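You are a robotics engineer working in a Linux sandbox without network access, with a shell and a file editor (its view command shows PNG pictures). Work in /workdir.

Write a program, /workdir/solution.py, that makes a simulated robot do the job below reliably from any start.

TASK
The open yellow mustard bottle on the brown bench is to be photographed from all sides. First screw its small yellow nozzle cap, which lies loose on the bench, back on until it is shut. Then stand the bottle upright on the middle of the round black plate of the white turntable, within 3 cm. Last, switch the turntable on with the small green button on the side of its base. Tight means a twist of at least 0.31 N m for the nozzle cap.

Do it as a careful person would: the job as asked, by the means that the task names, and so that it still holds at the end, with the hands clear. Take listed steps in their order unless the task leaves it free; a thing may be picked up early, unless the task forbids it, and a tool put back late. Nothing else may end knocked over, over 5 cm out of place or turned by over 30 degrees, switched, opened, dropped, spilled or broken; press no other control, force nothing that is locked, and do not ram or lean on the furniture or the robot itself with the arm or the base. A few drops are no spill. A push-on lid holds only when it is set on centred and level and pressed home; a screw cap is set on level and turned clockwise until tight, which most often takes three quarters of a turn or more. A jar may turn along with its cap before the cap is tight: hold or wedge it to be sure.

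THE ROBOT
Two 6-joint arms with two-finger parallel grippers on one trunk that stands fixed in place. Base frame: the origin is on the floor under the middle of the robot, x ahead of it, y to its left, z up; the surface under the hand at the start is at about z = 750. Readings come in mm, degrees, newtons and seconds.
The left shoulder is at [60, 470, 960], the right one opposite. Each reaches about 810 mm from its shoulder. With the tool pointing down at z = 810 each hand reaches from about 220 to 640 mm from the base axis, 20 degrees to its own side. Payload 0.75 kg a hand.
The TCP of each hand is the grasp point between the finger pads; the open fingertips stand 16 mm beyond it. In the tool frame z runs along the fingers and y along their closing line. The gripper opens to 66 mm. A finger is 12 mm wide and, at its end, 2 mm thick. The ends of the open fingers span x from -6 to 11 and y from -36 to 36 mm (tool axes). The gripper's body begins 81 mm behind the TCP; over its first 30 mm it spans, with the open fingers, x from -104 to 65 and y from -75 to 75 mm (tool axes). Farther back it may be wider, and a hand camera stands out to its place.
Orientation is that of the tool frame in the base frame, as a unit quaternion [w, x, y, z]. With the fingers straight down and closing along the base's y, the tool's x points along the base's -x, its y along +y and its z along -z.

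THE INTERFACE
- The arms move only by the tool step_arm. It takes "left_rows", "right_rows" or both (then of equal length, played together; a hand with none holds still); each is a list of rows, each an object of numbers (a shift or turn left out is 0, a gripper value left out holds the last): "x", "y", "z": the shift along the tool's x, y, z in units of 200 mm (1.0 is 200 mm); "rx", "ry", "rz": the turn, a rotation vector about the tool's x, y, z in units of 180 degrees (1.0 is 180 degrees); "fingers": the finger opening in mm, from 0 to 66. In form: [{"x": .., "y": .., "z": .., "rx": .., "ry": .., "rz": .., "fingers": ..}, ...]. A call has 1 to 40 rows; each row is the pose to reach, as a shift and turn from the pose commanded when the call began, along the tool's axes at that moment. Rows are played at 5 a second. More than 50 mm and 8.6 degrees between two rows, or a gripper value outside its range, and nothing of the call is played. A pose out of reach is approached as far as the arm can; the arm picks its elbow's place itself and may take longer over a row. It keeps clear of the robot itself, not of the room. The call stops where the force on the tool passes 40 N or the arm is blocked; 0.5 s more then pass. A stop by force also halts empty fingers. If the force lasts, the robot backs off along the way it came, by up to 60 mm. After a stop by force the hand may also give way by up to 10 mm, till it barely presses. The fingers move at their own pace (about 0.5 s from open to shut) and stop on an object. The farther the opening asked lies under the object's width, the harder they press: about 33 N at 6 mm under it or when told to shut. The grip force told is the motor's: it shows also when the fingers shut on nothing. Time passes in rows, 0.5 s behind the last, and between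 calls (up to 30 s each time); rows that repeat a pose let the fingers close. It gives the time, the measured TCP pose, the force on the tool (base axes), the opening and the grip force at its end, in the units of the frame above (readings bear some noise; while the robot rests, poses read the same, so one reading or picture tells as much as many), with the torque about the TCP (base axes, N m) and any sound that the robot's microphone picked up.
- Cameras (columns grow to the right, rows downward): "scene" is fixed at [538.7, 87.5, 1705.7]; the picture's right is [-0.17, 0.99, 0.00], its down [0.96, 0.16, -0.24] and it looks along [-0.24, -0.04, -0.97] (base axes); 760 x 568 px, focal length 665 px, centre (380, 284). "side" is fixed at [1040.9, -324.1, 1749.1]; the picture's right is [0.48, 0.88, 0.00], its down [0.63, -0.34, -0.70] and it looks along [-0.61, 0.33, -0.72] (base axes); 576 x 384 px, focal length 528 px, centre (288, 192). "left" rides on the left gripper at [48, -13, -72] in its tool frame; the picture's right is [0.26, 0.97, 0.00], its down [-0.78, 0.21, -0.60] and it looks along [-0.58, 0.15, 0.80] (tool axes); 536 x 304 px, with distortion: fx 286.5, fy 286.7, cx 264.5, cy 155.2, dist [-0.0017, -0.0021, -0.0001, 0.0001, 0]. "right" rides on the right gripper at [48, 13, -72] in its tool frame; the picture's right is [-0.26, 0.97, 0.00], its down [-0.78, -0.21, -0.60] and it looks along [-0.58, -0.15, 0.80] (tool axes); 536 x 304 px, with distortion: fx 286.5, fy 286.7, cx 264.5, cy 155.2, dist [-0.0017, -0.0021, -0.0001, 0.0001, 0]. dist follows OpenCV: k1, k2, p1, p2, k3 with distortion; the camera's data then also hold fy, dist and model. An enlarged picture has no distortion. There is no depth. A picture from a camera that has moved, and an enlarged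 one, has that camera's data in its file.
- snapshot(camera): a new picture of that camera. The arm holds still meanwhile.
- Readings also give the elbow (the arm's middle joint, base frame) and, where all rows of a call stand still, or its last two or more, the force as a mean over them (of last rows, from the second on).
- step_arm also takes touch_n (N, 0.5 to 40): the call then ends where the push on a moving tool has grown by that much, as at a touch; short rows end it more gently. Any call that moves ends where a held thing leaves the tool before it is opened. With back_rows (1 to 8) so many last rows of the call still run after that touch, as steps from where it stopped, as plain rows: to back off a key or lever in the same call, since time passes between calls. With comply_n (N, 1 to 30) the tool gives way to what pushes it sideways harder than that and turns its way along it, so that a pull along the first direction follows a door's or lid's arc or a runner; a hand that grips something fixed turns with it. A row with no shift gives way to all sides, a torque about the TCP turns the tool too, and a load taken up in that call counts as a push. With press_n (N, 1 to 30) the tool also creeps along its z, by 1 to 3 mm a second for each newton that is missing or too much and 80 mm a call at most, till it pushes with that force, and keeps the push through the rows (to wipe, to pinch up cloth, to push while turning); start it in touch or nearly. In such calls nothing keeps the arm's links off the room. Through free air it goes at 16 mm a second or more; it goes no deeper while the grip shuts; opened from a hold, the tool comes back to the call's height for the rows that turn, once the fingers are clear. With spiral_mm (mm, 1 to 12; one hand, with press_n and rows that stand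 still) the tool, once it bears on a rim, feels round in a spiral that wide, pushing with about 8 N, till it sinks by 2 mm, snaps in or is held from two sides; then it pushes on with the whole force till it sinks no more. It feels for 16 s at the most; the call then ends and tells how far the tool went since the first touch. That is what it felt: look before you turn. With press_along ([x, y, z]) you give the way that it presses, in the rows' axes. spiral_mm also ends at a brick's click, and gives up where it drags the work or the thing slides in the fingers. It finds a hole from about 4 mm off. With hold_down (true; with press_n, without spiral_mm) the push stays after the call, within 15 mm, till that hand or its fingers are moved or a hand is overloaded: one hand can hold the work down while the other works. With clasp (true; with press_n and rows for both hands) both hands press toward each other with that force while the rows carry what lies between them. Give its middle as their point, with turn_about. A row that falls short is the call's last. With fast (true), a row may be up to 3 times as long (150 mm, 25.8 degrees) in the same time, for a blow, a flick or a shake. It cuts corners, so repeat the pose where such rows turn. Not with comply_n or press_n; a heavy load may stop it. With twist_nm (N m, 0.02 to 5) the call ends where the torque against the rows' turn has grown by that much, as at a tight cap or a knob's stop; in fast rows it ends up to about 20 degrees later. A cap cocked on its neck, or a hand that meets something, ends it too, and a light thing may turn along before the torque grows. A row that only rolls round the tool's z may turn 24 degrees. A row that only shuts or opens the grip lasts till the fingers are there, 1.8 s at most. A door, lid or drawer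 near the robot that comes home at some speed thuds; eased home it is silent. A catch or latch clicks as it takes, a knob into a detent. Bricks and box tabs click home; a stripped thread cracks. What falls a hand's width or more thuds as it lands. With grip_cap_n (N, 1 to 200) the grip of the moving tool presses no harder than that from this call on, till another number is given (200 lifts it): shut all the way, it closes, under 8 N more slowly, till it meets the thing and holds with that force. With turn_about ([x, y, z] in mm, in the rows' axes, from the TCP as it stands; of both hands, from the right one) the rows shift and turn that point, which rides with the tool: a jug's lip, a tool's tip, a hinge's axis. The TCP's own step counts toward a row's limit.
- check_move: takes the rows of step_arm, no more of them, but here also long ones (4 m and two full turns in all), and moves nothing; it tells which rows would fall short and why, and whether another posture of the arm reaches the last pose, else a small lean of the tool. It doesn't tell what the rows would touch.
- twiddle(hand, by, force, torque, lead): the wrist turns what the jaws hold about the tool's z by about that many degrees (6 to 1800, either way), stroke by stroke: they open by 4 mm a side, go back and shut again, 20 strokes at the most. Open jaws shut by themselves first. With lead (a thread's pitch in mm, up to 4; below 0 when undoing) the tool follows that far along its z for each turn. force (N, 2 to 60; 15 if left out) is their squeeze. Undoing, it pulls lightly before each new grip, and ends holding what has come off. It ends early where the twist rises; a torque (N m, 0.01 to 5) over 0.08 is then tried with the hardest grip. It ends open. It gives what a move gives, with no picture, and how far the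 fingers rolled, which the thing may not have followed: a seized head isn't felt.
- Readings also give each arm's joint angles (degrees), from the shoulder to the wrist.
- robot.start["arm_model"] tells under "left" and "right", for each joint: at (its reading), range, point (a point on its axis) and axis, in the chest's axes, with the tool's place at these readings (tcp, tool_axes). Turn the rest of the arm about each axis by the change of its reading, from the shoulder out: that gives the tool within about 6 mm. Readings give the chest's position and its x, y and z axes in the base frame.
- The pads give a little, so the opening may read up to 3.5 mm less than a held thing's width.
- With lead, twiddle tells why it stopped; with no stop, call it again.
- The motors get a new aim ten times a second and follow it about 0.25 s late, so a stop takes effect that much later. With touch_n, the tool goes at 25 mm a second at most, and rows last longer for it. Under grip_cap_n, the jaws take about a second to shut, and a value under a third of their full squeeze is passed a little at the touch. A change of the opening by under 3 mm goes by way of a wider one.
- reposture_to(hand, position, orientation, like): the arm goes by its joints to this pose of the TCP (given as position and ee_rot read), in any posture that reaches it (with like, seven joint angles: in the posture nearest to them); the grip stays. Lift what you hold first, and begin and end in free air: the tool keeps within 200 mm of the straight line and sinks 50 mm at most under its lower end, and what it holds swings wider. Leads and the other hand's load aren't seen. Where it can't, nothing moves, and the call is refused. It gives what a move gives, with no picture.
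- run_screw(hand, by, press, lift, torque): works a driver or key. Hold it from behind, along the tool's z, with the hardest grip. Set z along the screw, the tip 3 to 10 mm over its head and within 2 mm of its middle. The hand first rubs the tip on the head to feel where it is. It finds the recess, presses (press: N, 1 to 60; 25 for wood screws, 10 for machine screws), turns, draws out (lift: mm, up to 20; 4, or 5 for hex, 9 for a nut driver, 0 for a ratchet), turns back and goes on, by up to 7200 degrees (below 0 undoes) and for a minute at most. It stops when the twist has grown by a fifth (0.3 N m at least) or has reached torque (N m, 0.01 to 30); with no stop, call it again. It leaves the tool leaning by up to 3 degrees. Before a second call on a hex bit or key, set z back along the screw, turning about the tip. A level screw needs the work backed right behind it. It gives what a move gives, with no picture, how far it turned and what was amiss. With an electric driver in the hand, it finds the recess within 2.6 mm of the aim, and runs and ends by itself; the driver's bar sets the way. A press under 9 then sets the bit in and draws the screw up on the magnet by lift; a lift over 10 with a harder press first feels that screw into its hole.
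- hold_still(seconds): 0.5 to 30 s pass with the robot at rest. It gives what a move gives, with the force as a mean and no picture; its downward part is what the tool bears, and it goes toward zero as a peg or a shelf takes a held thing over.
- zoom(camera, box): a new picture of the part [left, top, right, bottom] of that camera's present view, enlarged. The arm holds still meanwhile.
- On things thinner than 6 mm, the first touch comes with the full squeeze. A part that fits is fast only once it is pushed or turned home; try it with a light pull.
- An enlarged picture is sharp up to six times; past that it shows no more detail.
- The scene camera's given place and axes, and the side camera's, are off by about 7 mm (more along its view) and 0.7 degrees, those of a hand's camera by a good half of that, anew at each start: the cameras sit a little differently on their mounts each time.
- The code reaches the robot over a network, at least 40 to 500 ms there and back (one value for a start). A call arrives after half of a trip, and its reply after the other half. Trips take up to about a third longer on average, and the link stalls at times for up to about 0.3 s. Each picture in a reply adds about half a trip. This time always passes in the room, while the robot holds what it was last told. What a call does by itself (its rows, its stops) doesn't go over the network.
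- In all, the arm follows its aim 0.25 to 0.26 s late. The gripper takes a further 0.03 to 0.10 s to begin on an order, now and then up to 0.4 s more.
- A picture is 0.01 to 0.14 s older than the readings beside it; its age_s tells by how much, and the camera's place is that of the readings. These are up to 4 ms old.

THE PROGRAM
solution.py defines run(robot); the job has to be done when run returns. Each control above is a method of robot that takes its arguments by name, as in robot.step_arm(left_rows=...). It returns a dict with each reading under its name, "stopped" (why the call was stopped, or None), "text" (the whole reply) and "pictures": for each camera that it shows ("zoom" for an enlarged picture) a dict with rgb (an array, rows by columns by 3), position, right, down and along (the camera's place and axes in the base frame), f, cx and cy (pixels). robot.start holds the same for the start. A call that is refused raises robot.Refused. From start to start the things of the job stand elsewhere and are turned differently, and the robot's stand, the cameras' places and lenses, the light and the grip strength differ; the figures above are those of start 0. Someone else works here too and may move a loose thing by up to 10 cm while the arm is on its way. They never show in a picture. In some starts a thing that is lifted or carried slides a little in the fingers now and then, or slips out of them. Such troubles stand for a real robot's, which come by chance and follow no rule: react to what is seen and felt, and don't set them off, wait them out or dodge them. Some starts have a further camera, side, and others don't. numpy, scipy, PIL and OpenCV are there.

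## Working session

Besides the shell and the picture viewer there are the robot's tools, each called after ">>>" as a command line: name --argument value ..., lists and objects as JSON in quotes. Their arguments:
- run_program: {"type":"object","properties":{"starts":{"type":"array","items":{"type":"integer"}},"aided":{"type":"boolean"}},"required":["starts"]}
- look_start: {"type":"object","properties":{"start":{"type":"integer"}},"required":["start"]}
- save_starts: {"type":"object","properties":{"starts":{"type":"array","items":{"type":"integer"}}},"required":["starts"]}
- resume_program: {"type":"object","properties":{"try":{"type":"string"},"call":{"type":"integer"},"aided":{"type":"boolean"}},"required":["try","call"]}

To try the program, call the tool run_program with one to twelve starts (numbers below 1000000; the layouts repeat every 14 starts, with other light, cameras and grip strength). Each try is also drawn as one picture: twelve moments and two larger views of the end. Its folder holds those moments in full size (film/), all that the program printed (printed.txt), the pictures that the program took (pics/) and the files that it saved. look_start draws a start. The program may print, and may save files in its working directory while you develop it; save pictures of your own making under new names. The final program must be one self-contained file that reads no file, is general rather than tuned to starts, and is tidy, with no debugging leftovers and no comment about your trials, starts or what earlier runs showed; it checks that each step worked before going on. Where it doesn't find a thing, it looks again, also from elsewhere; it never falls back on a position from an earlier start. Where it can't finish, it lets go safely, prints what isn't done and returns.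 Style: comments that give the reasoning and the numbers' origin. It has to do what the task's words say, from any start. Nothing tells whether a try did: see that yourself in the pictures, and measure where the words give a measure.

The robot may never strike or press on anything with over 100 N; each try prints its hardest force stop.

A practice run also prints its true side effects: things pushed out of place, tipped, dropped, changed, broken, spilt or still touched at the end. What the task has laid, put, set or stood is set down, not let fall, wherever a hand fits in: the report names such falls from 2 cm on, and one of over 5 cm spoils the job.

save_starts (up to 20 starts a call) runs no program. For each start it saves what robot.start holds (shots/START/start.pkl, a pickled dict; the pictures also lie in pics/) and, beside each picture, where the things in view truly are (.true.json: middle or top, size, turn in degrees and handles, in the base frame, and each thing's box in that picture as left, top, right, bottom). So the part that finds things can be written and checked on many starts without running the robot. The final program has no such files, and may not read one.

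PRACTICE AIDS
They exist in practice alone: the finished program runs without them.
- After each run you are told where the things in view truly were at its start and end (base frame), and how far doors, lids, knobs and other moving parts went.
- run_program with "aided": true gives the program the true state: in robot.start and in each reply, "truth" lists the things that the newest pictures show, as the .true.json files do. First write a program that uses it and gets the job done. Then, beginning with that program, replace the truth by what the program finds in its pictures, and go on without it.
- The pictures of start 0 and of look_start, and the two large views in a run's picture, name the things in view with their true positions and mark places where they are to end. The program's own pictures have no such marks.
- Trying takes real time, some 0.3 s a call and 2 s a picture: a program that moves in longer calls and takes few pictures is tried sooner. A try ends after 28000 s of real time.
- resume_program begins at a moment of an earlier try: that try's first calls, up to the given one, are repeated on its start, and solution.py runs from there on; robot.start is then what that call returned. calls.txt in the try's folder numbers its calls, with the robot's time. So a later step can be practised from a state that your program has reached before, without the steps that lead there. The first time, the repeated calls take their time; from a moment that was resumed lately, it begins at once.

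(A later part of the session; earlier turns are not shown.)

```bash
cd /workdir && cat src/e_*.py
```

```text
# ---------------------------------------------------------------- planning

# The joints' ranges of the arm model, the elbow's from where the arm is straight.
RANGES = np.array([(-175, 175), (-104, 70), (CRANK, 178), (-175, 175), (-105, 126), (-175, 175)], float)
# The open hand as balls (tool x, y, z, radius): fingers, rail, camera, the bracket on its back, wrist.
HAND_BALLS = np.array([(4, 35, 10, 6), (4, -35, 10, 6), (4, 41, -20, 12), (4, -41, -20, 12), (4, 46, -52, 20),
                       (4, -46, -52, 20), (0, 56, -96, 23), (0, -56, -96, 23), (0, 0, -100, 30), (52, 0, -72, 22),
                       (-55, 0, -100, 22), (-92, 0, -105, 24), (0, 0, -150, 38), (0, 0, -200, 42)], float)
BOTTLE_BALLS = np.array([(x, 0, z, 27) for x in (-19, 19) for z in (22, 70, 115)], float)
PLATFORM_X, PLATFORM_Z = 175.0, 830.0  # the front edge of the robot's own platform, measured in the scene pictures
CLUTTER_Z = 870.0  # things of no known height are taken to be 12 cm high
TRAVEL_Z = 1060.0  # a swing sinks 50 mm at most and the hand reaches 70 mm under the TCP: this clears the bottle
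AMPLE = 45.0  # more margin than this (mm) is no better: hand and scene camera together are off by up to so much
SCANT = -15.0  # down to this margin a plan is still tried if there is no better: the survey alone is often off by so much

HOLD_PITCH = 10.0  # so flat, the holding hand's bracket stays under and outside the other hand's camera
LOOK_BACK, LOOK_UP = 130.0, 35.0
SIGHT_BACK = 55.0  # from so far beside the bottle's axis, the right camera sees it from mouth to foot


def shifted(pose, shift):
    return pose[0] + shift, pose[1]


def aloft(pose, z=TRAVEL_Z):
    return np.r_[pose[0][:2], max(z, pose[0][2])], pose[1]


def apart(a, b):
    """The level distance between two poses."""
    return np.linalg.norm((a[0] - b[0])[:2])


def backed(pose, back, up=0.0):
    """A hand's pose drawn back on the level, to the side its camera looks from, and raised."""
    ahead = np.cross(pose[1][:, 1], UP)
    return shifted(pose, up * UP - back * ahead / np.linalg.norm(ahead))


def facing(thing, heading):
    """The same upright thing, with its x turned to that heading about its own axis."""
    return thing[0], swing(UP, thing[1][:, 2]) @ turn(2, heading)


def neck(bottle, gap=0.0):
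    """The bottle's pose, moved up its axis to that gap over its mouth."""
    return shifted(bottle, (BOTTLE.height + gap) * bottle[1][:, 2])


def heading_of(pose):
    """The heading of a thing's x, or of a hand that closes sideways."""
    return bearing(pose[1][:, 1]) - 90


def bottle_grip(bottle, pitch):
    """The hand's pose across the bottle's narrow width, coming along the bottle's x."""
    axes = bottle[1] @ tool_axes(0, pitch)
    height = np.interp(pitch, (25, 55), (84, 104))  # at the waist; higher for a steep hand, whose body must clear the neck
    return bottle[0] + height * bottle[1][:, 2] + 4 * axes[:, 2], axes


def cap_grip(cap, shape=CAP, heading=0.0, pitch=90.0):
    """The hand's pose across the cap's skirt, heading that far round from the cap's x."""
    axes, skirt = cap[1] @ tool_axes(heading, pitch), SKIRT if shape is CAP else shape.height / 2
    # The fingertips, 10 mm wide and 16 beyond the TCP, stay 2 mm over the bench and pass the skirt's middle by 10 at most.
    depth = min((skirt - 2 - 5 * abs(np.cos(np.radians(pitch)))) / np.sin(np.radians(pitch)), 10)
    return cap[0] + skirt * cap[1][:, 2] - axes @ (PAD_X, 0, 16 - depth), axes


def broadside(bottle):
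    """The bottle's pose with its y turned away from the right shoulder; the bias leaves more of the wrist's roll for screwing."""
    away = bearing(bottle[0] - SHOULDER["right"]) + 20
    return facing(bottle, away - 90 + wrap(heading_of(bottle) + 90 - away, 180))


def over(bottle, gap):
    """The right hand's pose for the cap at that gap over the mouth, its camera looking along the bottle's y."""
    return cap_grip(facing(neck(bottle, gap), heading_of(bottle) + 90))


def gate(bottle):
    """Where the right hand comes down to the bottle from: at travel height, nearer to its shoulder for want of reach."""
    position, axes = over(standing(bottle[0], heading_of(bottle)), 0)
    return aloft((position - 70 * level(bearing(position - SHOULDER["right"])), axes))


def button_touch(button, pitch):
    axes = button[1] @ tool_axes(0, pitch)
    return button[0] - axes @ (1.0, 0.0, 16.0), axes


def button_way_in(touch):
    """Steeply down, since the hand's camera trails 80 mm behind the fingers and the platform may be near."""
    look = backed(touch, 60, 70)
    return [aloft(look), look, backed(touch, 28, 30), backed(touch, 20), touch]


def way_in(grip):
    look = backed(grip, LOOK_BACK, LOOK_UP)
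    return [aloft(look), look, backed(grip, 70), grip]


def cap_way_in(grip):
    """Down along the fingers and in from the camera's side, which keeps the cap in the middle of the picture."""
    way = [shifted(grip, grip[1] @ (aside, 0, -back)) for aside, back in ((60, 130), (38, 52), (0, 22), (0, 0))]
    return [aloft(way[0])] + way


def cap_way_across(grip, last):
    """Low over the bench from one grip pose to another; the hand turns only while it points straight down."""
    turning = [(last[0] + 55 * UP, tool_axes(heading_of(pose), 90)) for pose in (grip, last)]
    return [shifted(grip, 40 * UP), *turning, shifted(last, 20 * UP)]


def cap_way_out(grip, bottle):
    """Straight up and across, no higher than the holding hand makes it: a cap that slips out should stay on the bench."""
    goal = over(bottle, 65)
    return [shifted(grip, 40 * UP), aloft(grip, goal[0][2]), goal]


def placed(balls, pose):
    return np.c_[pose[0] + balls[:, :3] @ pose[1].T, balls[:, 3]]


def clearance(balls, posts):
    """The least gap between the balls and the upright posts (x, y, top, radius) or the robot's platform."""
    aside = np.linalg.norm(balls[:, None, :2] - posts[:, :2], axis=2) - posts[:, 3]
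    gaps = np.hypot(np.maximum(aside, 0), np.maximum(balls[:, 2:3] - posts[:, 2], 0)).min(1, initial=np.inf)
    platform = np.hypot(np.maximum(balls[:, 0] - PLATFORM_X, 0), np.maximum(balls[:, 2] - PLATFORM_Z, 0))
    return (np.minimum(gaps, platform) - balls[:, 3]).min()


def strength(hand, pose):
    """The shoulder's margin for lifting the full bottle in this pose; 1 N m counts as 40 mm of reach."""
    q, wrist = inverse(hand, *pose), pose[0] - HAND * pose[1][:, 2] - SHOULDER[hand]
    out = level(bearing(wrist))
    levers = UPPER_ARM * np.sin(np.radians(q[1] + CRANK)), wrist @ out, (pose[0] - SHOULDER[hand]) @ out
    # Links and bottle as 0.8, 0.9 and 1.1 kg at elbow, wrist and TCP: the shoulder stalls at about 14 N m of that.
    return 40 * (13.9 - 9.81e-3 * np.dot((0.8, 0.9, 1.1), levers))


def best(options, margin):
    """The first option of the greatest margin(option, beat), and that margin."""
    choice, most = None, -np.inf
    for option in options:
        value = margin(option, most)
        if value > most:
            choice, most = option, value
    return choice, most


def fan(heading, step, widest):
    """Headings to either side of one, nearest first."""
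    return sorted(heading + np.arange(-widest, widest + 1, step), key=lambda h: abs(h - heading))


def as_posts(balls):
    return np.c_[balls[:, :2], balls[:, 2] + balls[:, 3], balls[:, 3]]


def clutter_posts(spots):
    return np.c_[spots, np.tile((CLUTTER_Z, 10), (len(spots), 1))]


class Layout:
    """What stands where, as the cameras saw it from afar; None for a thing that was not found."""

    def __init__(self, shape, failed):
        self.shape = shape  # the bottle's, open or shut
        self.failed = failed  # hand and orientation of each approach that ended in a setback
        self.bottle = self.cap = self.cap_shape = self.plate = self.bench = None
        self.clutter = self.unseen = np.empty((0, 2))  # spots at the bench's height
        self.views = []

    def add(self, view):
        """Look in this picture, and again in the earlier ones, for what is still missing; each find helps with the next."""
        self.views.append((view, find_turntable(view)))
        plates = [plate for _, plate in self.views if plate is not None]
        # Two cameras disagree by up to 25 mm, so bottle and plate come from one picture where they can.
        for view, plate in sorted(self.views, key=lambda seen: seen[1] is None):
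            if plates and self.bottle is None:
                self.plate = plates[0] if plate is None else plate
                self.bottle = find_bottle(view, self.shape, self.plate)
        for view, _ in self.views:
            if self.bottle is not None and self.cap is None:
                self.cap_shape, self.cap = find_cap(view, self.shape, self.bottle)
        for view, _ in self.views:
            if self.missing() == "bench":
                self.add_bench(view)

    def add_bench(self, view):
        """Whatever hides the bench and is not one of the job's things is clutter."""
        self.bench, spots = find_bench(view)
        rays = view.rays(view.project(np.c_[spots, np.full(len(spots), BENCH_Z)]))
        other = np.linalg.norm(spots - self.plate[0][:2], axis=1) > 165  # the base's corners lie 134 mm out, its shadow more
        for solid, pose in ((self.shape, self.bottle), (self.cap_shape, self.cap)):
            if pose is not None and len(spots):
                other &= solid.graze(pose, view.origin, rays) > 0.025  # 25 mm, a metre off
        self.clutter = spots[other]
        spots = GRID[::15, ::15].reshape(-1, 2)
        self.unseen = spots[~view.shows(np.c_[spots, np.full(len(spots), BENCH_Z)])]

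    def missing(self):
        """The first thing that has not been found, or None."""
        things = {"turntable": self.plate, "upright bottle": self.bottle, "cap": self.cap, "bench": self.bench}
        if self.shape is SHUT_BOTTLE:
            del things["cap"]
        return next((name for name, thing in things.items() if thing is None), None)

    def posts(self, bottle=None, cap=None, turntable=True):
        """The clutter and the turntable as posts, with the bottle and the cap if their poses are given."""
        posts = list(clutter_posts(self.clutter))
        if turntable:
            posts.append((*self.plate[0][:2], PLATE_Z, PLATE_RADIUS))
            posts += [(*(self.plate[0] + self.plate[1] @ (x, y, 0))[:2], BASE_Z, 42) for x in (-58, 58) for y in (-58, 58)]
        if bottle is not None:
            posts += [(*(bottle[0] + x * bottle[1][:, 0])[:2], bottle[0][2] + self.shape.height, 27) for x in (-19, 19)]
        if cap is not None:
            posts.append((*cap[0][:2], cap[0][2] + CAP.height, 19))
        return np.array(posts).reshape(-1, 4)

    def ease(self, hand, poses, posts, load=None, beat=-np.inf, like=None):
        """The least margin, of reach, joint range and room, along straight moves through these poses.

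        A degree counts as 2 mm. `load` is balls in tool axes. The wrist is pitched as it is in the pose `like`, or in the
        first one. The answer comes early once it is no more than `beat`.
        """
        balls = HAND_BALLS if load is None else np.r_[HAND_BALLS, load]
        q = alike(hand, poses[0], inverse(hand, *(like or poses[0])))
        # One failure may be chance. An approach that has failed again is left for when there is no other.
        failures = sum(name == hand and between(axes, poses[0][1]) < 12 for name, axes in self.failed)
        least = AMPLE if failures < 2 else 2 / failures
        for start, end in zip(poses[:1] + poses, poses):
            for pose in path(start, end, 45, 15):
                before, q = q, alike(hand, pose, q)
                reach = UPPER_ARM + FOREARM - np.linalg.norm(pose[0] - HAND * pose[1][:, 2] - SHOULDER[hand])
                # A straight wrist is avoided like a joint's end, and so is any place where a joint has to whirl round.
                joints = min((q - RANGES[:, 0]).min(), (RANGES[:, 1] - q).min(), abs(q[4]), 75 - abs(q - before).max())
                least = min(least, reach, 2 * joints, clearance(placed(balls, pose), posts))
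                if least <= beat:
                    return least
        return least

    def ends(self):
        """The bottle's pose with its x toward either end."""
        return [facing(self.bottle, heading_of(self.bottle) + flip) for flip in (0, 180)]

    def cap_pick(self, bottle):
        """The cap's pose, turned as the right hand best takes it while the left holds the bottle, and the margin."""
        if self.cap is None:
            return None, AMPLE
        posts = np.r_[self.posts(bottle), as_posts(placed(HAND_BALLS, bottle_grip(bottle, HOLD_PITCH)))]
        broad = broadside(bottle)

        def margin(cap, beat):
            grip = cap_grip(cap)
            *rise, goal = cap_way_out(grip, broad)
            least = self.ease("right", rise[::-1] + cap_way_in(grip)[::-1], posts, beat=beat)
            return min(least, self.ease("right", [rise[-1], goal], self.posts(), beat=beat)) if least > beat else least

        return best([facing(self.cap, heading) for heading in fan(heading_of(broad) + 90, 25, 150)], margin)

    def inside(self, place):
        """How far a place is from the bench's edge."""
        return cv2.pointPolygonTest(self.bench, (float(place[0]), float(place[1])), True)

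    def cap_move(self):
        """How the right hand best stands the cap up out of the bottle's way: its heading, pitch and last pose; or None."""
        # Tilted, the hand sweeps wide and low, so it also keeps off what lies beyond the picture's edge.
        posts, shape = np.r_[self.posts(self.bottle), clutter_posts(self.unseen)], self.cap_shape
        # To the right of where both hands reach; 140 mm of room let the hand take it any way round.
        places = sorted(product(range(300, 421, 20), range(-260, -159, 20)), key=lambda p: apart(standing(p), self.cap))
        place, _ = best(places, lambda p, _: min(self.inside(p) + 70, clearance(np.array([[*p, BENCH_Z, 0]]), posts), 140))

        def margin(option, beat):
            cap, heading, pitch, last = option
            grip = cap_grip(cap, shape, heading, pitch)
            if abs(wrap(heading_of(last) - heading_of(grip))) > 150:  # near half a turn, the wrist might go the other way round
                return -np.inf
            poses = cap_way_in(grip) + cap_way_across(grip, last) + [last, aloft(last)]
            return self.ease("right", poses, posts, beat=max(beat, 5), like=grip)

        def easiest(cap, grips, ends):
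            """Each grip is a heading and the pitches for taking and for setting down; `ends` are the cap's last headings."""
            way, value = best([(cap, heading, pitch, cap_grip(standing(place, end), shape, heading, last_pitch))
                               for end in ends for heading, pitch, last_pitch in grips], margin)
            return way[1:] if value > 5 else None

        def righting(cap):
            """Under 48 degrees the hand would meet the bench, so it turns the cap by 80; from there it tips onto its foot."""
            return easiest(cap, [(180, 52, 132), (0, 128, 48)], fan(heading_of(cap), 45, 180))

        shifts = [(heading, pitch, pitch) for pitch in (90, 60, 120) for heading in range(0, 360, 30 if shape is CAP else 180)]
        if shape is CAP:
            return easiest(self.cap, shifts, fan(0, 45, 180)) if apart(standing(place), self.cap) > 50 else None
        # To right it the hand has to come from the nozzle's side, and if it cannot, it first lays the cap so that it can.
        return righting(self.cap) or easiest(self.cap, shifts, [h for h in range(0, 360, 30) if righting(standing(place, h))])

    def holding(self, bottle, beat=-np.inf):
        """The margin for the left hand to hold the bottle there, coming along its x, while the right works over it."""
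        foot = min(self.inside(ball) - 27 for ball in placed(BOTTLE_BALLS[::3], bottle))
        hold, broad = bottle_grip(bottle, HOLD_PITCH), broadside(bottle)
        work = [over(broad, 65), gate(broad), backed(over(broad, 85), SIGHT_BACK)]
        least = min(foot, strength("left", hold), self.ease("right", work, self.posts(), beat=beat))
        if least > beat:
            least = min(least, self.ease("left", way_in(hold)[::-1], self.posts(cap=self.cap), beat=beat))
        return least

    def capping(self):
        """The bottle's and the cap's poses, turned for capping it where it stands, and the margin."""
        bottle, margin = best(self.ends(), self.holding)
        cap, cap_margin = self.cap_pick(bottle)
        return bottle, cap, min(margin, cap_margin)

    def workplaces(self):
        """The best places for capping the bottle, as (pose, margin)."""
        found = []
        for place in product(np.arange(290, 521, 20), np.arange(-260, 61, 20)):
            radial = bearing(place - SHOULDER["left"][:2])
            bottle, value = best([standing(place, h) for h in fan(radial, 15, 30)], self.holding)
            if value > 10:
                room = clearance(placed(BOTTLE_BALLS, bottle), self.posts(cap=self.cap))
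                found.append((bottle, min(value, room, self.cap_pick(bottle)[1])))
        return sorted(found, key=lambda place: (-place[1], np.linalg.norm(place[0][0] - self.bottle[0])))[:40]

    def plate_places(self):
        """The plate's middle with the bottle turned any way, least turned from how the left arm would bring it first."""
        swept = bearing(self.plate[0] - SHOULDER["left"]) - bearing(self.bottle[0] - SHOULDER["left"])
        return [(standing(self.plate[0], h, PLATE_Z), AMPLE) for h in fan(heading_of(self.bottle) + swept, 15, 90)]

    def button_presses(self):
        """For each side of the base that a hand can reach, nearest the robot first: button pose, hand and pitch."""
        posts, presses = self.posts(self.bottle, turntable=False), []
        for heading in fan(heading_of(self.plate), 90, 90):
            plate = facing(self.plate, heading)
            button = shifted(plate, plate[1] @ BUTTON)
            (hand, pitch), margin = best(product(("left", "right"), (55, 45, 62)), lambda option, beat: self.ease(
                option[0], button_way_in(button_touch(button, option[1]))[::-1], posts, beat=beat))
            if margin > 2 * SCANT:  # the last of the way goes by the hand's camera, where the survey's error does not count
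                presses.append((button, hand, pitch))
        return presses

    def move_for(self, goals):
        """The easiest way to bring the bottle to one of the goals (pose, margin), and its margin.

        The way is a hand, its pitch, the bottle's pose, how far it is slid toward the hand, the lift and the goal.
        """
        others, everything = self.posts(cap=self.cap), self.posts(self.bottle, self.cap)
        pitches = (55, 70, 40, 25, 10) if self.shape is BOTTLE else (40, 25, 10)  # a steep hand would meet the nozzle
        grips = []
        for hand, pitch, start in product(("left", "right"), pitches, self.ends()):
            grip = bottle_grip(start, pitch)
            balls = placed(BOTTLE_BALLS, start)
            load = np.c_[(balls[:, :3] - grip[0]) @ grip[1], balls[:, 3]]
            way = way_in(grip)[::-1]
            reached = min(self.ease(hand, way[:3], others), self.ease(hand, way[2:], everything, like=grip))
            # Far out the shoulder cannot lift the bottle, so the bench bears it for the first part of the way.
            slide, value = best((0, 40, 80, 120), lambda slide, _: min(
                reached, strength(hand, backed(grip, slide)),
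                self.ease(hand, [backed(grip, slide / 2), backed(grip, slide)], others, load, like=grip) if slide else AMPLE))
            grips.append((hand, pitch, start, slide, load, value))

        def margin(option, beat):
            (hand, pitch, start, slide, load, grip_margin), (goal, goal_margin), lift = option
            cost = lift / 5  # carried low, it falls less far if it slips
            least, rise = min(grip_margin, goal_margin), goal[0][2] - start[0][2]
            if least - cost <= beat or lift < rise + 30:
                return -np.inf
            grip, last = bottle_grip(start, pitch), bottle_grip(goal, pitch)
            carried = [backed(grip, slide, lift), shifted(last, (lift - rise) * UP)]
            least = min(least, strength(hand, last))
            # Low over the plate it is where it belongs, so only the hand's room counts for a move on the plate.
            for poses, balls in ((carried, load if start[0][2] < PLATE_Z else None), (carried[1:] + way_in(last)[::-1], None)):
                if least - cost > beat:
                    least = min(least, self.ease(hand, poses, others, balls, beat + cost, like=grip))
            return least - cost

        grips.sort(key=lambda grip: -grip[-1])
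        goals = [(facing(goal, heading_of(goal) + flip), value) for goal, value in goals for flip in (0, 180)]
        option, value = best(product(grips, goals, (30, 90, 140)), margin)
        if option is None:
            return None, value
        grip, (goal, _), lift = option
        return (*grip[:4], lift, goal), value + lift / 5
```

```bash
cd /workdir && cat src/f_*.py src/dev.py; cat build.sh
```

```text
# ---------------------------------------------------------------- a hand with its camera

OPEN = 66.0  # the gripper's widest


def composed(outer, inner):
    """A pose given in the frame of another, in the frame of that other."""
    return outer[0] + outer[1] @ inner[0], outer[1] @ inner[1]


def inverted(pose):
    return -pose[0] @ pose[1], pose[1].T


class Hand(Arm):
    """An arm steered by its own camera.

    The motors' readings are off by centimetres and degrees, but by nearly the same over a short way. So a thing is
    located in the frame of the readings, and located again at every step toward it.
    """

    def __init__(self, session, hand):
        super().__init__(session, hand)
        self.mount = None  # the camera's true place less its given one, in tool axes
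        self.first_view = self.in_tool_axes(View(session.robot.start["pictures"][hand]))
        self.grip = None  # the opening at which the fingers closed on something
        self.way_out = []  # poses that lead clear of the things on the bench
        self.surprise = None  # where a thing was last found far from its expected place

    def look(self):
        """A new view from the hand's camera, in the frame of the readings."""
        return self.session.view(self.hand, self.pose[1] @ self.mount)

    def in_tool_axes(self, view):
        position, axes = self.pose
        view.origin, view.axes = (view.origin - position) @ axes, axes.T @ view.axes
        return view

    def locate(self, solid, guess, doubt):
        """Look for the thing near its expected pose. Far from there, somebody has moved it and the plan is void."""
        name, view = "cap" if solid in (CAP, FALLEN_CAP) else "bottle", self.look()
        pose = find_near(view, solid, guess, doubt)
        # Close up, glare and shadow can spoil the outline; an estimate from a step before stands if it is still all yellow.
        if pose is None and doubt[0] < 10 and yellow_share(view, solid, guess) > 0.85:
            return guess
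        if pose is None:
            raise Setback(f"the {self.hand} camera does not find the {name}")
        if apart(pose, guess) > 10 + 1.5 * doubt[0]:
            # Found in the same odd place again after a fresh survey, it has not been moved: the readings are that far off.
            before, self.surprise = self.surprise, pose
            if before is None or apart(pose, before) > 15 or apart(pose, guess) > 80:
                raise Setback(f"the {name} is not where it was seen before")
        return pose

    def check_arrival(self, pose, stopped):
        dmove(self, pose, stopped)  # DEV
        if stopped:
            raise Setback(f"the {self.hand} arm was stopped: {stopped}")
        position, axes = self.pose  # friction alone leaves it up to 20 mm and 3 degrees off
        if np.linalg.norm(position - pose[0]) > 35 or between(axes, pose[1]) > 10:
            raise Setback(f"the {self.hand} arm did not get where it was sent")

    def go(self, pose, **options):
        self.check_arrival(pose, self.move(*pose, **options))

    def swing_to(self, pose, like=None):
        """To a pose at travel height, with the wrist pitched as it will be in the pose `like`."""
        self.withdraw()
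        for _ in range(3):  # the robot searches for its way by chance, and does not always find it
            stopped = self.repose(*pose, alike(self.hand, pose, inverse(self.hand, *(like or pose))))
            if not stopped or "nothing moved" not in stopped:
                break
        self.check_arrival(pose, stopped)

    def retrace(self):
        while self.way_out:
            self.go(self.way_out.pop(0), step=20)

    def withdraw(self):
        """Out from among the things and up to travel height."""
        self.retrace()
        if self.pose[0][2] < TRAVEL_Z - 30:
            self.move(*aloft(self.pose))

    def park(self):
        """Beside the bench, out of every fixed camera's way. The floor there is the second background for the mount."""
        side = -SENSE[self.hand]
        pose = np.array([260.0, 520.0 * side, TRAVEL_Z + 20]), tool_axes(15 * side, 90)
        if np.linalg.norm(self.pose[0] - pose[0]) > 60:
            self.swing_to(pose)
        if self.mount is None:
            self.mount = mount_error([self.first_view, self.in_tool_axes(self.session.view(self.hand))])

    def toward(self, goal, seen, heading):
        """A goal found from a thing as seen, which truly stands upright at that heading.

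        The wrist's errors turn the camera but hardly the way that the arm moves, so the way is turned back by them.
        """
        at = self.pose[0]
        return at + turn(2, heading) @ seen[1].T @ (goal[0] - at), goal[1]

    def steer(self, aim, within, degrees, tries=6):
        """Correct the pose until aim(), which looks, asks for less than `within` (mm, tool axes) and those degrees."""
        for attempt in range(tries + 1):
            position, axes = aim()
            at, at_axes = self.pose
            miss, twist = (position - at) @ at_axes, to_rotvec(axes @ at_axes.T)
            dlog("     steer", miss, twist @ at_axes)  # DEV
            if (abs(miss) <= within).all() and np.linalg.norm(twist) <= degrees:
                return True
            if attempt == tries:
                return False
            if np.linalg.norm(miss) > 8:
                self.go((position, axes))
            else:
                # What is nearly right is left alone, so that the sticky shoulder is not jerked loose for it.
                self.nudge(at_axes @ np.where(abs(miss) > 0.5 * np.asarray(within), miss, 0), twist)

    def close(self, narrowest, widest, thing):
        """Shut the fingers, which must stop at the thing's width."""
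        opening = self.fingers(0)
        if not narrowest < opening < widest:
            self.fingers(OPEN)
            raise Setback(f"the {self.hand} fingers did not close on the {thing}")
        self.grip = opening

    @property
    def holds(self):
        """Whether the fingers are still as far apart as when they closed, less the 3.5 mm of the pads' give and some more."""
        return self.grip is not None and self.read("opening") > self.grip - 6

    def carry(self, pose, **options):
        self.go(pose, step=12, **options)
        if not self.holds:
            raise Setback(f"the {self.hand} hand's load has slipped")

    def touch_down(self, most, push, step=6.0):
        """Sink, by `most` mm at the most, until the command is `push` mm farther under the reading than in free air.

        The force reading is too rough for this. A millimetre of push is worth 1 N far out and 4 N near the shoulder.
        """
        q = self.joints
        sinking = np.sign(wrap(inverse(self.hand, *shifted(self.pose, -5 * UP), q) - q))
        free = self.pose[0][2] - min(self.command[0][2], forward(self.hand, q + self.sag + sinking * self.band)[0][2])
        for _ in range(int((most + push + free - self.pose[0][2] + self.command[0][2]) / step) + 1):
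            stopped = self.nudge(-step * UP)
            dlog("     down", self.pose[0], round(self.pose[0][2] - self.command[0][2] - free, 1), self.read("contact_force"), self.lag, stopped or "")  # DEV
            if stopped or self.pose[0][2] - self.command[0][2] > free + push:
                return

    def let_go(self):
        """Open with the arm at ease, so that it does not spring."""
        self.bear(False)
        self.relax()
        self.fingers(OPEN)
        self.grip = None


# ---- dev helpers
import pickle
from PIL import Image
np.set_printoptions(suppress=True, linewidth=200, precision=1, legacy="1.25")
DEV = {'n': 0, 'log': open('log.txt', 'w', buffering=1), 'calls': 0}
def dlog(*a): print(f"[{DEV['calls']}]", *a, file=DEV['log'])
def dstart(job):
    s = job.session; DEV['aided'] = 'truth' in s.robot.start; call = s.call
    def counted(control, **k):
        o = call(control, **k); DEV['calls'] += 1
        ex = [l for l in o['text'].split('\n') if l.strip() and not l.startswith(('left', 'right', 'chest', 'time', 'truth', 'It is', 'picture'))]
        ex = [l for l in ex if not l.startswith('stops so far')]
        if ex and control != 'snapshot' and control != 'zoom': dlog('   TEXT', control, ' | '.join(ex)[:300])
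        if 'pictures' in o and o['pictures']: DEV['last'] = o
        return o
    s.call = counted
def dmove(a, pose, stopped):
    dlog('   mv', a.hand[0], a.pose[0], 'err', a.pose[0] - pose[0], to_rotvec(a.pose[1] @ pose[1].T), 'q', np.round(a.joints).astype(int), a.read('opening'), stopped or '')
def dtruth(s, tag, show=('nozzle cap', 'mustard bottle')):
    if not DEV['aided']: return dlog('  ', tag)
    T = {}
    for cam in ('side', 'scene', 'right'):
        if cam in s.robot.start['pictures'] or cam != 'side':
            try: o = s.call('snapshot', camera=cam)
            except Exception: continue
            for t in o.get('truth') or []: T.setdefault(t['name'], t)
            if all(n in T for n in show): break
    dlog('   T', tag, ' | '.join(f"{n[:3]} {T[n]['centre']} y{T[n]['yaw']} t{T[n]['tilt']}" for n in show if n in T), np.subtract(T[show[0]]['centre'], T[show[1]]['centre']) if all(n in T for n in show) else ''); return T
def ddraw(view, things, name, points=()):
    im = view.rgb.clip(0, 255).astype(np.uint8); a = np.radians(np.arange(0, 360, 8))
    for solid, pose in things:
        if solid is FALLEN_CAP: pose = composed(pose, (UP * 18.5 - 6 * solid.axes[:, 2], solid.axes)); solid = CAP
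        for part in solid.parts:
            for z, l, w, p in part.T[[0, len(part.T) // 2, -1]]:
                c, sn = np.cos(a), np.sin(a); P = np.c_[l * np.sign(c) * abs(c) ** (2 / p), w * np.sign(sn) * abs(sn) ** (2 / p), 0 * a + z]
                for u in view.project(pose[0] + P @ pose[1].T): cv2.circle(im, tuple(np.clip(u, -999, 9999).astype(int).tolist()), 0, (0, 0, 255))
    for u in points: cv2.circle(im, tuple(u.astype(int).tolist()), 0, (255, 0, 0))
    Image.fromarray(im).save(name)
def dfit(view, solid, found, guess, doubt):
    n = DEV['calls']; b = max(found, key=lambda f: f[0]) if found else None
    ddraw(view, [(solid, b[1])] if b else [], f'f{n:03d}.png')
    pickle.dump({'pic': DEV['last']['pictures'], 'origin': view.origin, 'solid': [BOTTLE, CAP, SHUT_BOTTLE, FALLEN_CAP].index(solid), 'guess': guess, 'doubt': doubt, 'found': b}, open(f'f{n:03d}.pkl', 'wb'))
    dlog('    fit', 'cap' if solid is CAP else 'fallen' if solid is FALLEN_CAP else 'bottle', [round(float(f[0]), 2) for f in found], *((b[1][0], 'up', b[1][1][:2, 2] * 57.3, 'hd', round(heading_of(b[1]))) if b else ()))
def dfit2(view, things, share, points):
    n = DEV['calls']; ddraw(view, things, f'f{n:03d}.png', points); (_, c), (_, b) = things
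    pickle.dump({'pic': DEV['last']['pictures'], 'origin': view.origin, 'poses': (c, b)}, open(f'f{n:03d}.pkl', 'wb'))
    neck = b[0] + 160 * b[1][:, 2]
    dlog('    fit2', round(float(share), 2), 'neck', neck, 'up', b[1][:2, 2] * 57.3, 'hd', round(heading_of(b)), 'cap-neck', c[0] - neck, 'capup', c[1][:2, 2] * 57.3, 'capmid-botmid', CAP.middle(c) - BOTTLE.middle(b))

def dbutton(view, width, area):
    n = DEV['calls']; Image.fromarray(view.rgb.clip(0, 255).astype(np.uint8)).save(f'f{n:03d}.png')
    dlog('    button w', round(float(width), 1), 'aspect', round(float(area / width ** 2), 2))
def dparts(s, tag=''):
    if not DEV['aided']: return
    T = {}
    for cam in ('left', 'scene'):
        for t in s.call('snapshot', camera=cam).get('truth') or []: T.setdefault(t['name'], t)
    dlog('   T', tag, *[(n, T[n].get('centre'), T[n].get('now')) for n in ('turntable button', 'turntable plate') if n in T])
def dsurvey(view, L):
    n = DEV['calls']; ddraw(view, [(s, p) for s, p in ((L.shape, L.bottle), (L.cap_shape, L.cap)) if p is not None], f'f{n:03d}.png', view.project(np.c_[L.clutter, np.full(len(L.clutter), 750.)]))
    pickle.dump({'pic': DEV['last']['pictures'], 'origin': view.origin}, open(f'f{n:03d}.pkl', 'wb'))
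    dlog('survey', *[None if p is None else (p[0].round(), round(heading_of(p))) for p in (L.bottle, L.cap, L.plate)], 'FALLEN' * (L.cap_shape is FALLEN_CAP), len(L.clutter))

#!/bin/bash
# ./build.sh [final | extra.py]
cd /workdir
if [ "$1" = final ]; then cat src/[a-z]_*.py | grep -v '# DEV$' > solution.py
else cat src/[a-z]_*.py src/dev.py $1 > solution.py; fi
python3 -m py_compile solution.py && wc -l solution.py; rm -rf __pycache__
```

```bash
cd /workdir && sed -n 1,270p src/g_*.py
```

```text
# ---------------------------------------------------------------- the job

TIGHT = 0.31  # N m
AMPLY_TIGHT = TIGHT + 0.24  # the wrist's friction makes single readings scatter by 0.1 N m
ON_CENTRE = 30.0  # mm
# What the fingers may read on the 37 mm cap (the bare neck has 31) and on the 49 to 53 mm of the bottle's body.
CAP_WIDTHS, BOTTLE_WIDTHS = (33, 41), (43, 58)


class Job:
    def __init__(self, robot):
        self.session = Session(robot)
        self.hands = {name: Hand(self.session, name) for name in ("left", "right")}
        self.left, self.right = self.hands.values()
        self.cameras = [camera for camera in ("scene", "side") if camera in robot.start["pictures"]]
        self.seated = self.tight = self.centred = self.turning = False
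        self.screwed = 0.0  # degrees since the cap was seated
        self.approach, self.failed = None, []  # hand and orientation of the newest approach, and of those that failed

    def come(self, hand, high, like=None):
        self.approach = hand.hand, high[1]
        hand.swing_to(high, like)

    # ------------------------------------------------------------ looking

    def views(self):
        """Pictures of the bench, as many as are asked for: from the fixed cameras, then from the hands."""
        for camera in self.cameras:
            yield self.session.view(camera)
        # Between its fingers a hand's camera sees a strip of the bench some 200 mm wide.
        for aside, hand in product((170.0, 70.0, 270.0), (self.right, self.left)):
            side = -SENSE[hand.hand]
            hand.swing_to((np.array([250.0, aside * side, TRAVEL_Z + 60]), tool_axes(-25 * side, 95)))
            view = hand.look()
            hand.park()
            yield view

    def survey(self):
        for hand in (self.right, self.left):
            hand.park()
        layout = Layout(SHUT_BOTTLE if self.seated else BOTTLE, self.failed)
        for view in self.views():
            layout.add(view)
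            dsurvey(view, layout)  # DEV
            if not layout.missing():
                break
        else:
            if layout.missing() == "cap":  # it may sit on the neck, where the right hand will look next
                self.seated = True
            raise Setback(f"no camera finds the {layout.missing()}")
        if layout.cap is not None and not self.tight:
            self.seated, layout.shape = False, BOTTLE
        return layout

    def turns(self, layout):
        """Whether the bottle has turned since that survey; switched on, the plate goes round once in 15 s."""
        for seconds in (1.0, 2.5):  # two waits, since the bottle looks the same after half a turn
            self.session.call("hold_still", seconds=seconds)
            turned = wrap(heading_of(self.survey().bottle) - heading_of(layout.bottle), 180)
            dlog("turned by", round(turned))  # DEV
            if abs(turned) > 12:
                return True
        return False

    # ------------------------------------------------------------ the bottle

    def grasp_bottle(self, hand, shape, bottle, pitch):
        """Close the hand on the bottle, coming along its x; returns its pose in the frame of the hand's readings."""
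        high, look, _, grip = way_in(bottle_grip(bottle, pitch))
        heading = heading_of(bottle)

        def goal(back, up=0.0):
            return hand.toward(backed(bottle_grip(bottle, pitch), back, up), bottle, heading)

        def aim(back, up=0.0, doubt=spread(6, 6, 2, 3)):
            nonlocal bottle
            bottle = hand.locate(shape, bottle, doubt)
            return goal(back, up)

        self.come(hand, high, grip)
        hand.go(look)
        hand.way_out = [look]
        hand.go(aim(100, 10, spread(30, 15, 4, 5)))
        hand.go(aim(70))
        if not hand.steer(lambda: aim(70), (8, 3, 8), 2.5):
            raise Setback("the hand does not line up with the bottle")
        hand.way_out = [goal(LOOK_BACK, LOOK_UP)]
        hand.go(goal(35), step=12)
        hand.go(aim(0, 0, spread(4, 3, 1, 1)), step=12)
        dtruth(self.session, "before closing")  # DEV
        hand.close(*BOTTLE_WIDTHS, "bottle")
        dtruth(self.session, f"closed {hand.grip}")  # DEV
        return bottle

    def slid(self, hand, shape, firm, sunk):
        """How far the held bottle has sunk in the fingers from the pose `firm`; at the last look it had by `sunk`."""
        view = hand.look()
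        now = find_near(view, shape, shifted(firm, -sunk * UP), spread(3, 25, 4, 2))
        dlog("   in-hand", None if now is None else now[0] - firm[0], hand.read("opening"), round(100 * warm_share(view, shape, firm)))  # DEV
        if now is not None:
            drop = firm[0][2] - now[0][2]
        else:  # either in deep shade, or so far down that it hangs by its shoulder, 60 mm over the waist
            drop = 0.0 if warm_share(view, shape, firm) > 0.88 else 60.0
        # The fingers tell it too: some 25 mm over the waist the bottle is 3 mm wider.
        return max(drop, 25.0) if hand.read("opening") > hand.grip + 1.2 else drop

    def centre(self, hand, bottle):
        """Bring the held bottle, which is about there, over the plate's middle as the scene camera sees the two."""
        # The readings' error changes by up to 25 mm on the way here, and somebody may have moved the turntable.
        # The side camera is no help: it looks so flatly that it takes an error of height for one of place.
        view = self.session.view("scene")
        plate, seen = find_turntable(view), find_near(view, SHUT_BOTTLE, bottle, spread(25, 3, 1.5, 8))
        if plate is not None and seen is not None:
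            miss = (plate[0] - SHUT_BOTTLE.middle(seen)) * (1, 1, 0)
            dlog("plate now", miss)  # DEV
            if 6 < np.linalg.norm(miss) < 130:
                hand.carry(shifted(hand.pose, miss))

    def move_bottle(self, layout, way):
        name, pitch, start, slide, lift, goal = way
        dlog("move", name, pitch, round(heading_of(start)), slide, lift, goal[0], round(heading_of(goal)))  # DEV
        hand = self.hands[name]
        seen = self.grasp_bottle(hand, layout.shape, start, pitch)
        grip, spin = hand.pose, turn(2, heading_of(goal) - heading_of(start))
        end = seen[0] + goal[0] - start[0] + spin @ (grip[0] - seen[0]), spin @ grip[1]
        held, sunk = composed(inverted(grip), seen), 0.0

        def carry(pose, most=np.inf):
            """In short stretches, the hand raised by as much as its camera sees the bottle sink in the fingers."""
            nonlocal sunk
            for stage in path(shifted(hand.pose, -sunk * UP), pose, 40, 20):
                hand.carry(shifted(stage, sunk * UP))
                drop = self.slid(hand, layout.shape, composed(hand.pose, held), sunk)
                if drop > most:
                    raise Setback("the bottle slides in the fingers")
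                if drop > sunk + 6:  # so near, the fit is good to about 5 mm
                    sunk = drop
                    hand.carry(shifted(stage, sunk * UP))

        try:
            for stage in path(grip, backed(grip, slide), 40, 20) if slide else ():
                hand.carry(stage, free=False)
            hand.bear(True)
            carry(backed(grip, slide, lift), most=20)  # farther, the fingers would be near its shoulder: better take it anew
            dtruth(self.session, "lifted")  # DEV
            hover = (lift - goal[0][2] + start[0][2]) * UP
            carry(shifted(end, hover))
            dtruth(self.session, "carried")  # DEV
            if goal[0][2] == PLATE_Z:
                self.centre(hand, shifted(goal, hover))
        except Setback:
            dtruth(self.session, "setback")  # DEV
            if hand.holds and hand.loaded and apart(hand.pose, backed(grip, slide)) > 20:
                carry(backed(grip, slide, lift))  # where it came from, there is room to stand it
            raise
        finally:
            if hand.read("opening") > 20:
                hand.touch_down(lift + 30, 14)
            dtruth(self.session, "down")  # DEV
            hand.let_go()
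            hand.way_out = [backed(hand.pose, LOOK_BACK, LOOK_UP)]
            dtruth(self.session, "open")  # DEV

    # ------------------------------------------------------------ the cap

    def sight(self, shape, bottle):
        """The bottle as the empty right hand sees it from its working posture; this tells how that hand truly leans."""
        hand = self.right
        self.come(hand, gate(bottle))
        hand.way_out = [gate(bottle)]
        for gap, doubt in ((85, spread(30, 15, 4, 5)), (55, spread(6, 6, 3, 3)), (35, spread(4, 4, 2, 2))):
            hand.go(backed(over(bottle, gap), SIGHT_BACK))
            bottle = hand.locate(shape, bottle, doubt)
        return bottle

    def grasp_cap(self, cap, shape=CAP, heading=0.0, pitch=90.0):
        """Close the right hand on the cap's skirt; returns the cap's pose in tool axes."""
        hand, spin = self.right, 0.1 if shape is CAP else 10  # upright, it looks the same however it is turned

        def way():
            return cap_way_in(cap_grip(cap, shape, heading, pitch))

        def aim(stage):
            nonlocal cap
            cap = hand.locate(shape, cap, spread(6, 6, 3, spin))
            return hand.toward(way()[stage], cap, heading_of(cap))

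        high, look, *_, grip = way()
        self.come(hand, high, grip)
        hand.go(look)
        cap = hand.locate(shape, cap, spread(30, 15, 3, spin))
        hand.go(way()[2])
        hand.go(aim(3), step=15)
        hand.go(aim(4), step=8)
        hand.steer(lambda: aim(4), (1.5, 2.5, 2.2), 1.5 if shape is CAP else 5)
        hand.close(*CAP_WIDTHS, "cap")
        dtruth(self.session, f"closed {hand.grip}")  # DEV
        return composed(inverted(hand.pose), hand.locate(shape, cap, spread(3, 3, 1, spin)))

    def move_cap(self, layout, way):
        """Stand the cap, which has fallen over or is too near the bottle, in a better place."""
        hand, (heading, pitch, last) = self.right, way
        dlog("move cap", heading, pitch, last[0], round(heading_of(last)))  # DEV
        self.grasp_cap(layout.cap, layout.cap_shape, heading, pitch)
        error = hand.pose[0] - cap_grip(layout.cap, layout.cap_shape, heading, pitch)[0]
        try:
            for stage in cap_way_across(hand.pose, shifted(last, error)):
                hand.carry(stage)
                dtruth(self.session, "across")  # DEV
        finally:
            if hand.holds:
                hand.touch_down(70, 3, step=3)
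            dtruth(self.session, "down")  # DEV
            hand.let_go()
            dtruth(self.session, "open")  # DEV

    def see_both(self, cap, bottle, across, height):
        """The poses of cap and bottle, fitted to their joint outline in the right camera; the bottle's is off by so much."""
        view = self.right.look()
        points = np.concatenate([np.empty((0, 2))] + [outline(view, blob, 220) for blob in blobs(view.yellow, 400)[:3]])
        if len(points) < 25:
            raise Setback("the right camera sees neither cap nor bottle")
        # The cap may have slid or tipped since the last look, and before a first look the bottle may have been moved.
        # Its foot is hidden, so its lean stays as it was sighted.
        shifts = [np.zeros(3)] + [28 * level(heading) for heading in range(0, 360, 60) if across > 10]
        fits = [fit_outline(view, points, (CAP, cap, spread(2, 5, 15, 0.1)),
                            (BOTTLE, shifted(bottle, shift), spread(across, height, 0.02, 2)), coarse=max(across, 6))
                for shift in shifts]
        (cap, bottle), share = max(fits, key=lambda fit: fit[1])
        dfit2(view, [(CAP, cap), (BOTTLE, bottle)], share, points)  # DEV
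        if share < 0.55 or min(yellow_share(view, BOTTLE, bottle), yellow_share(view, CAP, cap)) < 0.85:
            raise Setback("the right camera does not find the cap over the bottle")
        return cap, bottle

    def seat_cap(self, held, bottle):
        """Set the held cap over the bottle's neck; returns the bottle's pose."""
        hand, heading = self.right, heading_of(bottle)

        def above(gap):
            axes = gate(bottle)[1]
            axes = swing(axes @ held[1][:, 2], bottle[1][:, 2]) @ axes
            return hand.toward((neck(bottle, gap)[0] - axes @ held[0], axes), bottle, heading)

        def see(across, height):
            """Look; returns the cap's foot from the mouth, in the bottle's axes."""
            nonlocal bottle, held
            if not hand.holds:
                raise Setback("the cap has slipped from the fingers")
            cap, bottle = self.see_both(composed(hand.pose, held), bottle, across, height)
            held = composed(inverted(hand.pose), cap)
            dlog("     held", held[0], held[1][:2, 2] * 57)  # DEV
            return (cap[0] - neck(bottle)[0]) @ bottle[1]

        def aim(gap, across, height):
            see(across, height)
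            return above(gap)

        def seated():
            # On the rim the cap seems 1 mm down; much deeper than its seat, it would be beside the neck.
            *aside, height = see(3, 1)
            return -SEAT_DEPTH - 4 < height < -SEAT_DEPTH + 1.7 and np.hypot(*aside) < 6

        hand.way_out = [over(bottle, 65), gate(bottle)]
        hand.go(aim(40, 12, 3), step=12)
        for _ in range(3):
            hand.go(aim(20, 4, 2), step=8)
            hand.steer(lambda: aim(20, 4, 1), (2, 2, 6), 1.5)
            hand.go(above(8), step=6)
```

```bash
cd /workdir && sed -n 271,530p src/g_*.py
```

```text
            hand.steer(lambda: aim(8, 3, 1), (1.2, 1.2, 5), 1.5)
            dtruth(self.session, "aligned")  # DEV
            hand.touch_down(25, 5)
            dtruth(self.session, "touched")  # DEV
            if seated():
                return bottle
            hand.play([hand.command] * 3, press_n=5, spiral_mm=4)
            hand.command = hand.pose
            dtruth(self.session, "spiralled")  # DEV
            if seated():
                return bottle
            hand.go(shifted(hand.pose, 15 * UP), step=6)
        raise Setback("the cap does not go over the neck")

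    def fetch_cap(self, cap, bottle):
        """Bring the cap from the bench onto the neck and end gripping it squarely; returns the bottle's pose."""
        hand = self.right
        held = self.grasp_cap(cap)
        home, way_back = hand.pose, []
        *rise, goal = cap_way_out(home, bottle)
        try:
            for stage in rise:
                hand.carry(stage)
                way_back.insert(0, stage)
                firm = composed(hand.pose, held)
                now = find_near(hand.look(), CAP, firm, spread(3, 8, 10, 0.1))
                dlog("   cap in-hand", None if now is None else (now[0] - firm[0], round(between(now[1], firm[1]))))  # DEV
                if now is not None and firm[0][2] - now[0][2] > 4:  # of the 10 mm of skirt between the fingers
                    raise Setback("the cap slides in the fingers")
            hand.carry(goal)
            way_back.insert(0, goal)
            bottle = self.seat_cap(held, bottle)
        except Setback:
            dtruth(self.session, "setback")  # DEV
            if hand.read("opening") > 5:  # put it back, also if it only hangs by its nozzle
                hand.way_out = way_back
                with suppress(Setback):
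                    hand.retrace()
                hand.touch_down(hand.pose[0][2] - home[0][2] + 20, 3, step=3)
            raise
        self.seated, self.screwed = True, 0.0
        # After a slip the fingertips have too little of the 12 mm skirt, or the wrist's axis is not the thread's.
        square = over(bottle, -SEAT_DEPTH)
        dlog("square", hand.pose[0] - square[0], round(between(hand.pose[1], square[1]), 1))  # DEV
        if hand.pose[0][2] > square[0][2] + 3.5 or between(hand.pose[1], square[1]) > 6:
            hand.let_go()
            return self.grip_seated_cap(bottle)
        return bottle

    def reach_seated_cap(self, bottle):
        hand = self.right
        self.come(hand, gate(bottle))
        hand.way_out = [over(bottle, 65), gate(bottle)]
        self.seated = False  # until the fingers have proved it
        for gap, doubt in ((65, spread(10, 3, 0.02, 2)), (35, spread(4, 2, 0.02, 2)), (15, spread(3, 1, 0.02, 1))):
            hand.go(over(bottle, gap), step=12)
            bottle = hand.locate(SHUT_BOTTLE, bottle, doubt)
        bottle = self.grip_seated_cap(bottle)
        self.seated = True
        return bottle

    def grip_seated_cap(self, bottle):
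        """Close the open right hand, which is just over it, squarely round the cap on the neck, and bear on it a little."""
        hand, heading, cap = self.right, heading_of(bottle), neck(bottle, -SEAT_DEPTH)

        def aim():
            nonlocal cap, bottle
            cap, bottle = self.see_both(cap, bottle, 3, 1)
            return hand.toward(shifted(over(bottle, 0), cap[0] - neck(bottle)[0]), bottle, heading)

        hand.steer(aim, (1.5, 1.5, 2), 2)
        hand.close(*CAP_WIDTHS, "cap")
        hand.touch_down(4, 3)
        dtruth(self.session, f"squared {hand.grip}")  # DEV
        return bottle

    def stroke(self, running):
        """Turn the gripped cap clockwise until it is tight or the wrist is near its end; returns the greatest twist.

        The readings hold the wrist's own friction too, so twists count from those in `running`, where the cap ran free.
        """
        hand, twists, creep = self.right, [0.0, 0.0], 0
        # The wrist ends at 175 degrees, and fingers that close further are rolling off the cap.
        while hand.joints[5] < 165 and hand.read("opening") > hand.grip - 1.2 and len(twists) < 45:
            before = hand.joints[5]
            # Against a tight cap the wrist gains 0.18 N m a degree and stops 0.25 s late: at a degree a row that is 0.2 N m.
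            stopped = hand.roll(1.0, 1.0) if creep else hand.roll(min(20, 168 - before), 1.0, twist_nm=0.15)
            self.screwed += hand.joints[5] - before
            twist = -np.dot(hand.read("wrist_torque"), hand.pose[1][:, 2])
            dlog("   roll", round(self.screwed, 1), hand.pose[0], "tw", round(twist, 2), "lag", round(hand.lag[5], 2), hand.read("opening"), stopped or "")  # DEV
            if stopped or twist > 0.25:
                creep = 7
            elif creep:
                creep -= 1
            else:
                running.append(twist)
            twists.append(twist - np.median(running))
            if np.mean(twists[-2:]) > AMPLY_TIGHT:
                break
        return np.convolve(twists, (0.5, 0.5)).max()

    def screw(self, bottle):
        """Turn the gripped cap until it is tight, taking it anew by sight for each stroke."""
        hand, running, bound, firm = self.right, [0.1], False, False
        for _ in range(10):
            start = hand.joints[5]
            most = self.stroke(running)
            if most > TIGHT and self.screwed < 200 and not bound:
                # Shut takes three quarters of a turn or more, so it is cocked. Turned back and let go, it rights itself.
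                bound, self.screwed = True, self.screwed - hand.joints[5] + start
                hand.roll(start - hand.joints[5], 4.0)
            elif most > AMPLY_TIGHT or (most > TIGHT + 0.07 and firm):  # a weak grip slips early, so it must prove it twice
                return
            else:
                firm = most > TIGHT + 0.07
            hand.let_go()
            hand.roll(start - hand.joints[5], 8.0)
            bottle = self.grip_seated_cap(bottle)
        raise Setback("the cap does not get tight")

    def make_room(self, layout, margin):
        """Move the bottle or the cap, if that raises this margin for capping; False if it does not."""
        way, better = layout.move_for(layout.workplaces())
        dlog("better", np.round(better))  # DEV
        helps = way is not None and better > max(margin + 8, SCANT)
        if layout.cap_shape is FALLEN_CAP or (layout.cap_shape is CAP and margin < 0 and not helps):
            cap_way = layout.cap_move()
            if cap_way is not None:
                self.move_cap(layout, cap_way)
                return True
        if helps:
            self.move_bottle(layout, way)
        return helps

    def shut_bottle(self, layout):
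        bottle, cap, margin = layout.capping()
        dlog("capping margin", np.round(margin))  # DEV
        fallen = layout.cap_shape is FALLEN_CAP
        if (margin < 12 or fallen) and self.make_room(layout, margin):
            return
        if margin < SCANT or fallen:
            raise Setback("there is no room for the hands to get at bottle and cap")
        seen = self.sight(layout.shape, broadside(bottle))
        self.right.park()
        self.grasp_bottle(self.left, layout.shape, bottle, HOLD_PITCH)
        self.left.touch_down(10, 5)
        dtruth(self.session, "pressed")  # DEV
        self.screw(self.reach_seated_cap(seen) if self.seated else self.fetch_cap(cap, seen))
        dtruth(self.session, "tight")  # DEV
        self.tight = True

    # ------------------------------------------------------------ the button

    def press_button(self, layout):
        for button, name, pitch in layout.button_presses():
            hand, touch = self.hands[name], button_touch(button, pitch)
            high, look, *_ = button_way_in(touch)
            dlog("press", name, pitch, button[0])  # DEV
            self.come(hand, high, touch)
            hand.go(look)
            button = find_button(hand.look(), button)
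            if button is not None:
                break
            hand.park()
        else:
            raise Setback("the green button is on no side of the base that a hand reaches")

        def aim(back, up=0.0):
            nonlocal button
            button = find_button(hand.look(), button)
            if button is None:
                raise Setback("the green button is lost from view")
            return backed(button_touch(button, pitch), back, up)

        # Shut fingers hide the button, so they stay open until the hand is lined up.
        _, look, near, *_ = button_way_in(button_touch(button, pitch))
        hand.way_out = [look]
        hand.go(near, step=15)
        hand.go(aim(22, 2), step=10)
        hand.steer(lambda: aim(20), (3.5, 3, 3.5), 3, tries=4)
        hand.fingers(0)
        hand.go(backed(button_touch(button, pitch), 12), step=6)
        # The button gives at about 4 N and the turntable slides away at 8, so the push ends at the click.
        for _ in range(14):
            if self.session.heard("click") or hand.nudge(2 * button[1][:, 0]):
                break
            dlog("   push", hand.pose[0] - button_touch(button, pitch)[0])  # DEV
        hand.way_out.insert(0, backed(hand.pose, 25, 5))
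        if not self.session.heard("click"):
            raise Setback("the button did not click")

    # ------------------------------------------------------------ the whole

    def clear(self):
        """Open both hands, whose loads have been set down, and take them away."""
        for hand in (self.right, self.left):
            with suppress(Setback):
                if hand.grip is not None:
                    hand.let_go()
                hand.withdraw()
                if hand.read("opening") < OPEN - 5:
                    hand.fingers(OPEN)

    def advance(self):
        """Take the step that a fresh look calls for; False if there is none left."""
        layout = self.survey()
        if not self.tight:
            self.shut_bottle(layout)
            return True
        off_centre = apart(layout.bottle, layout.plate)
        dlog("off centre", round(off_centre))  # DEV
        self.turning = off_centre < PLATE_RADIUS and self.turns(layout)
        self.centred = off_centre < ON_CENTRE - (3 if self.turning else 10)  # the rest is for the camera's error
        if self.centred and self.turning:
            return False
        if self.centred or self.turning:  # a turning plate is stopped before the bottle is set right
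            self.press_button(layout)
            return True
        way, margin = layout.move_for(layout.plate_places())
        dlog("plate margin", np.round(margin))  # DEV
        if way is not None and margin > SCANT:
            self.move_bottle(layout, way)
        elif off_centre < ON_CENTRE - 3:  # near enough, since it cannot be bettered
            self.press_button(layout)
        else:
            raise Setback("no hand can bring the bottle to the plate")
        return True


def run(robot):
    job = Job(robot)
    dstart(job)  # DEV
    stuck = Counter()  # setbacks that came before a hand had even set out
    for _ in range(20):  # without setbacks it takes five or six steps
        job.approach = None
        try:
            if not job.advance():
                break
        except Setback as setback:
            print(f"Setback: {setback}.")
            dlog("SETBACK", setback)  # DEV
            if job.approach is None:
                stuck[str(setback)] += 1
            else:
                job.failed.append(job.approach)
        job.clear()
        if 3 in stuck.values():
            break
    for done, step in ((job.tight, "the cap is not screwed tight"), (job.centred, "the bottle is not on the plate's middle"),
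                       (job.turning, "the turntable is not switched on")):
        if not done:
            print(f"Not done: {step}.")
```

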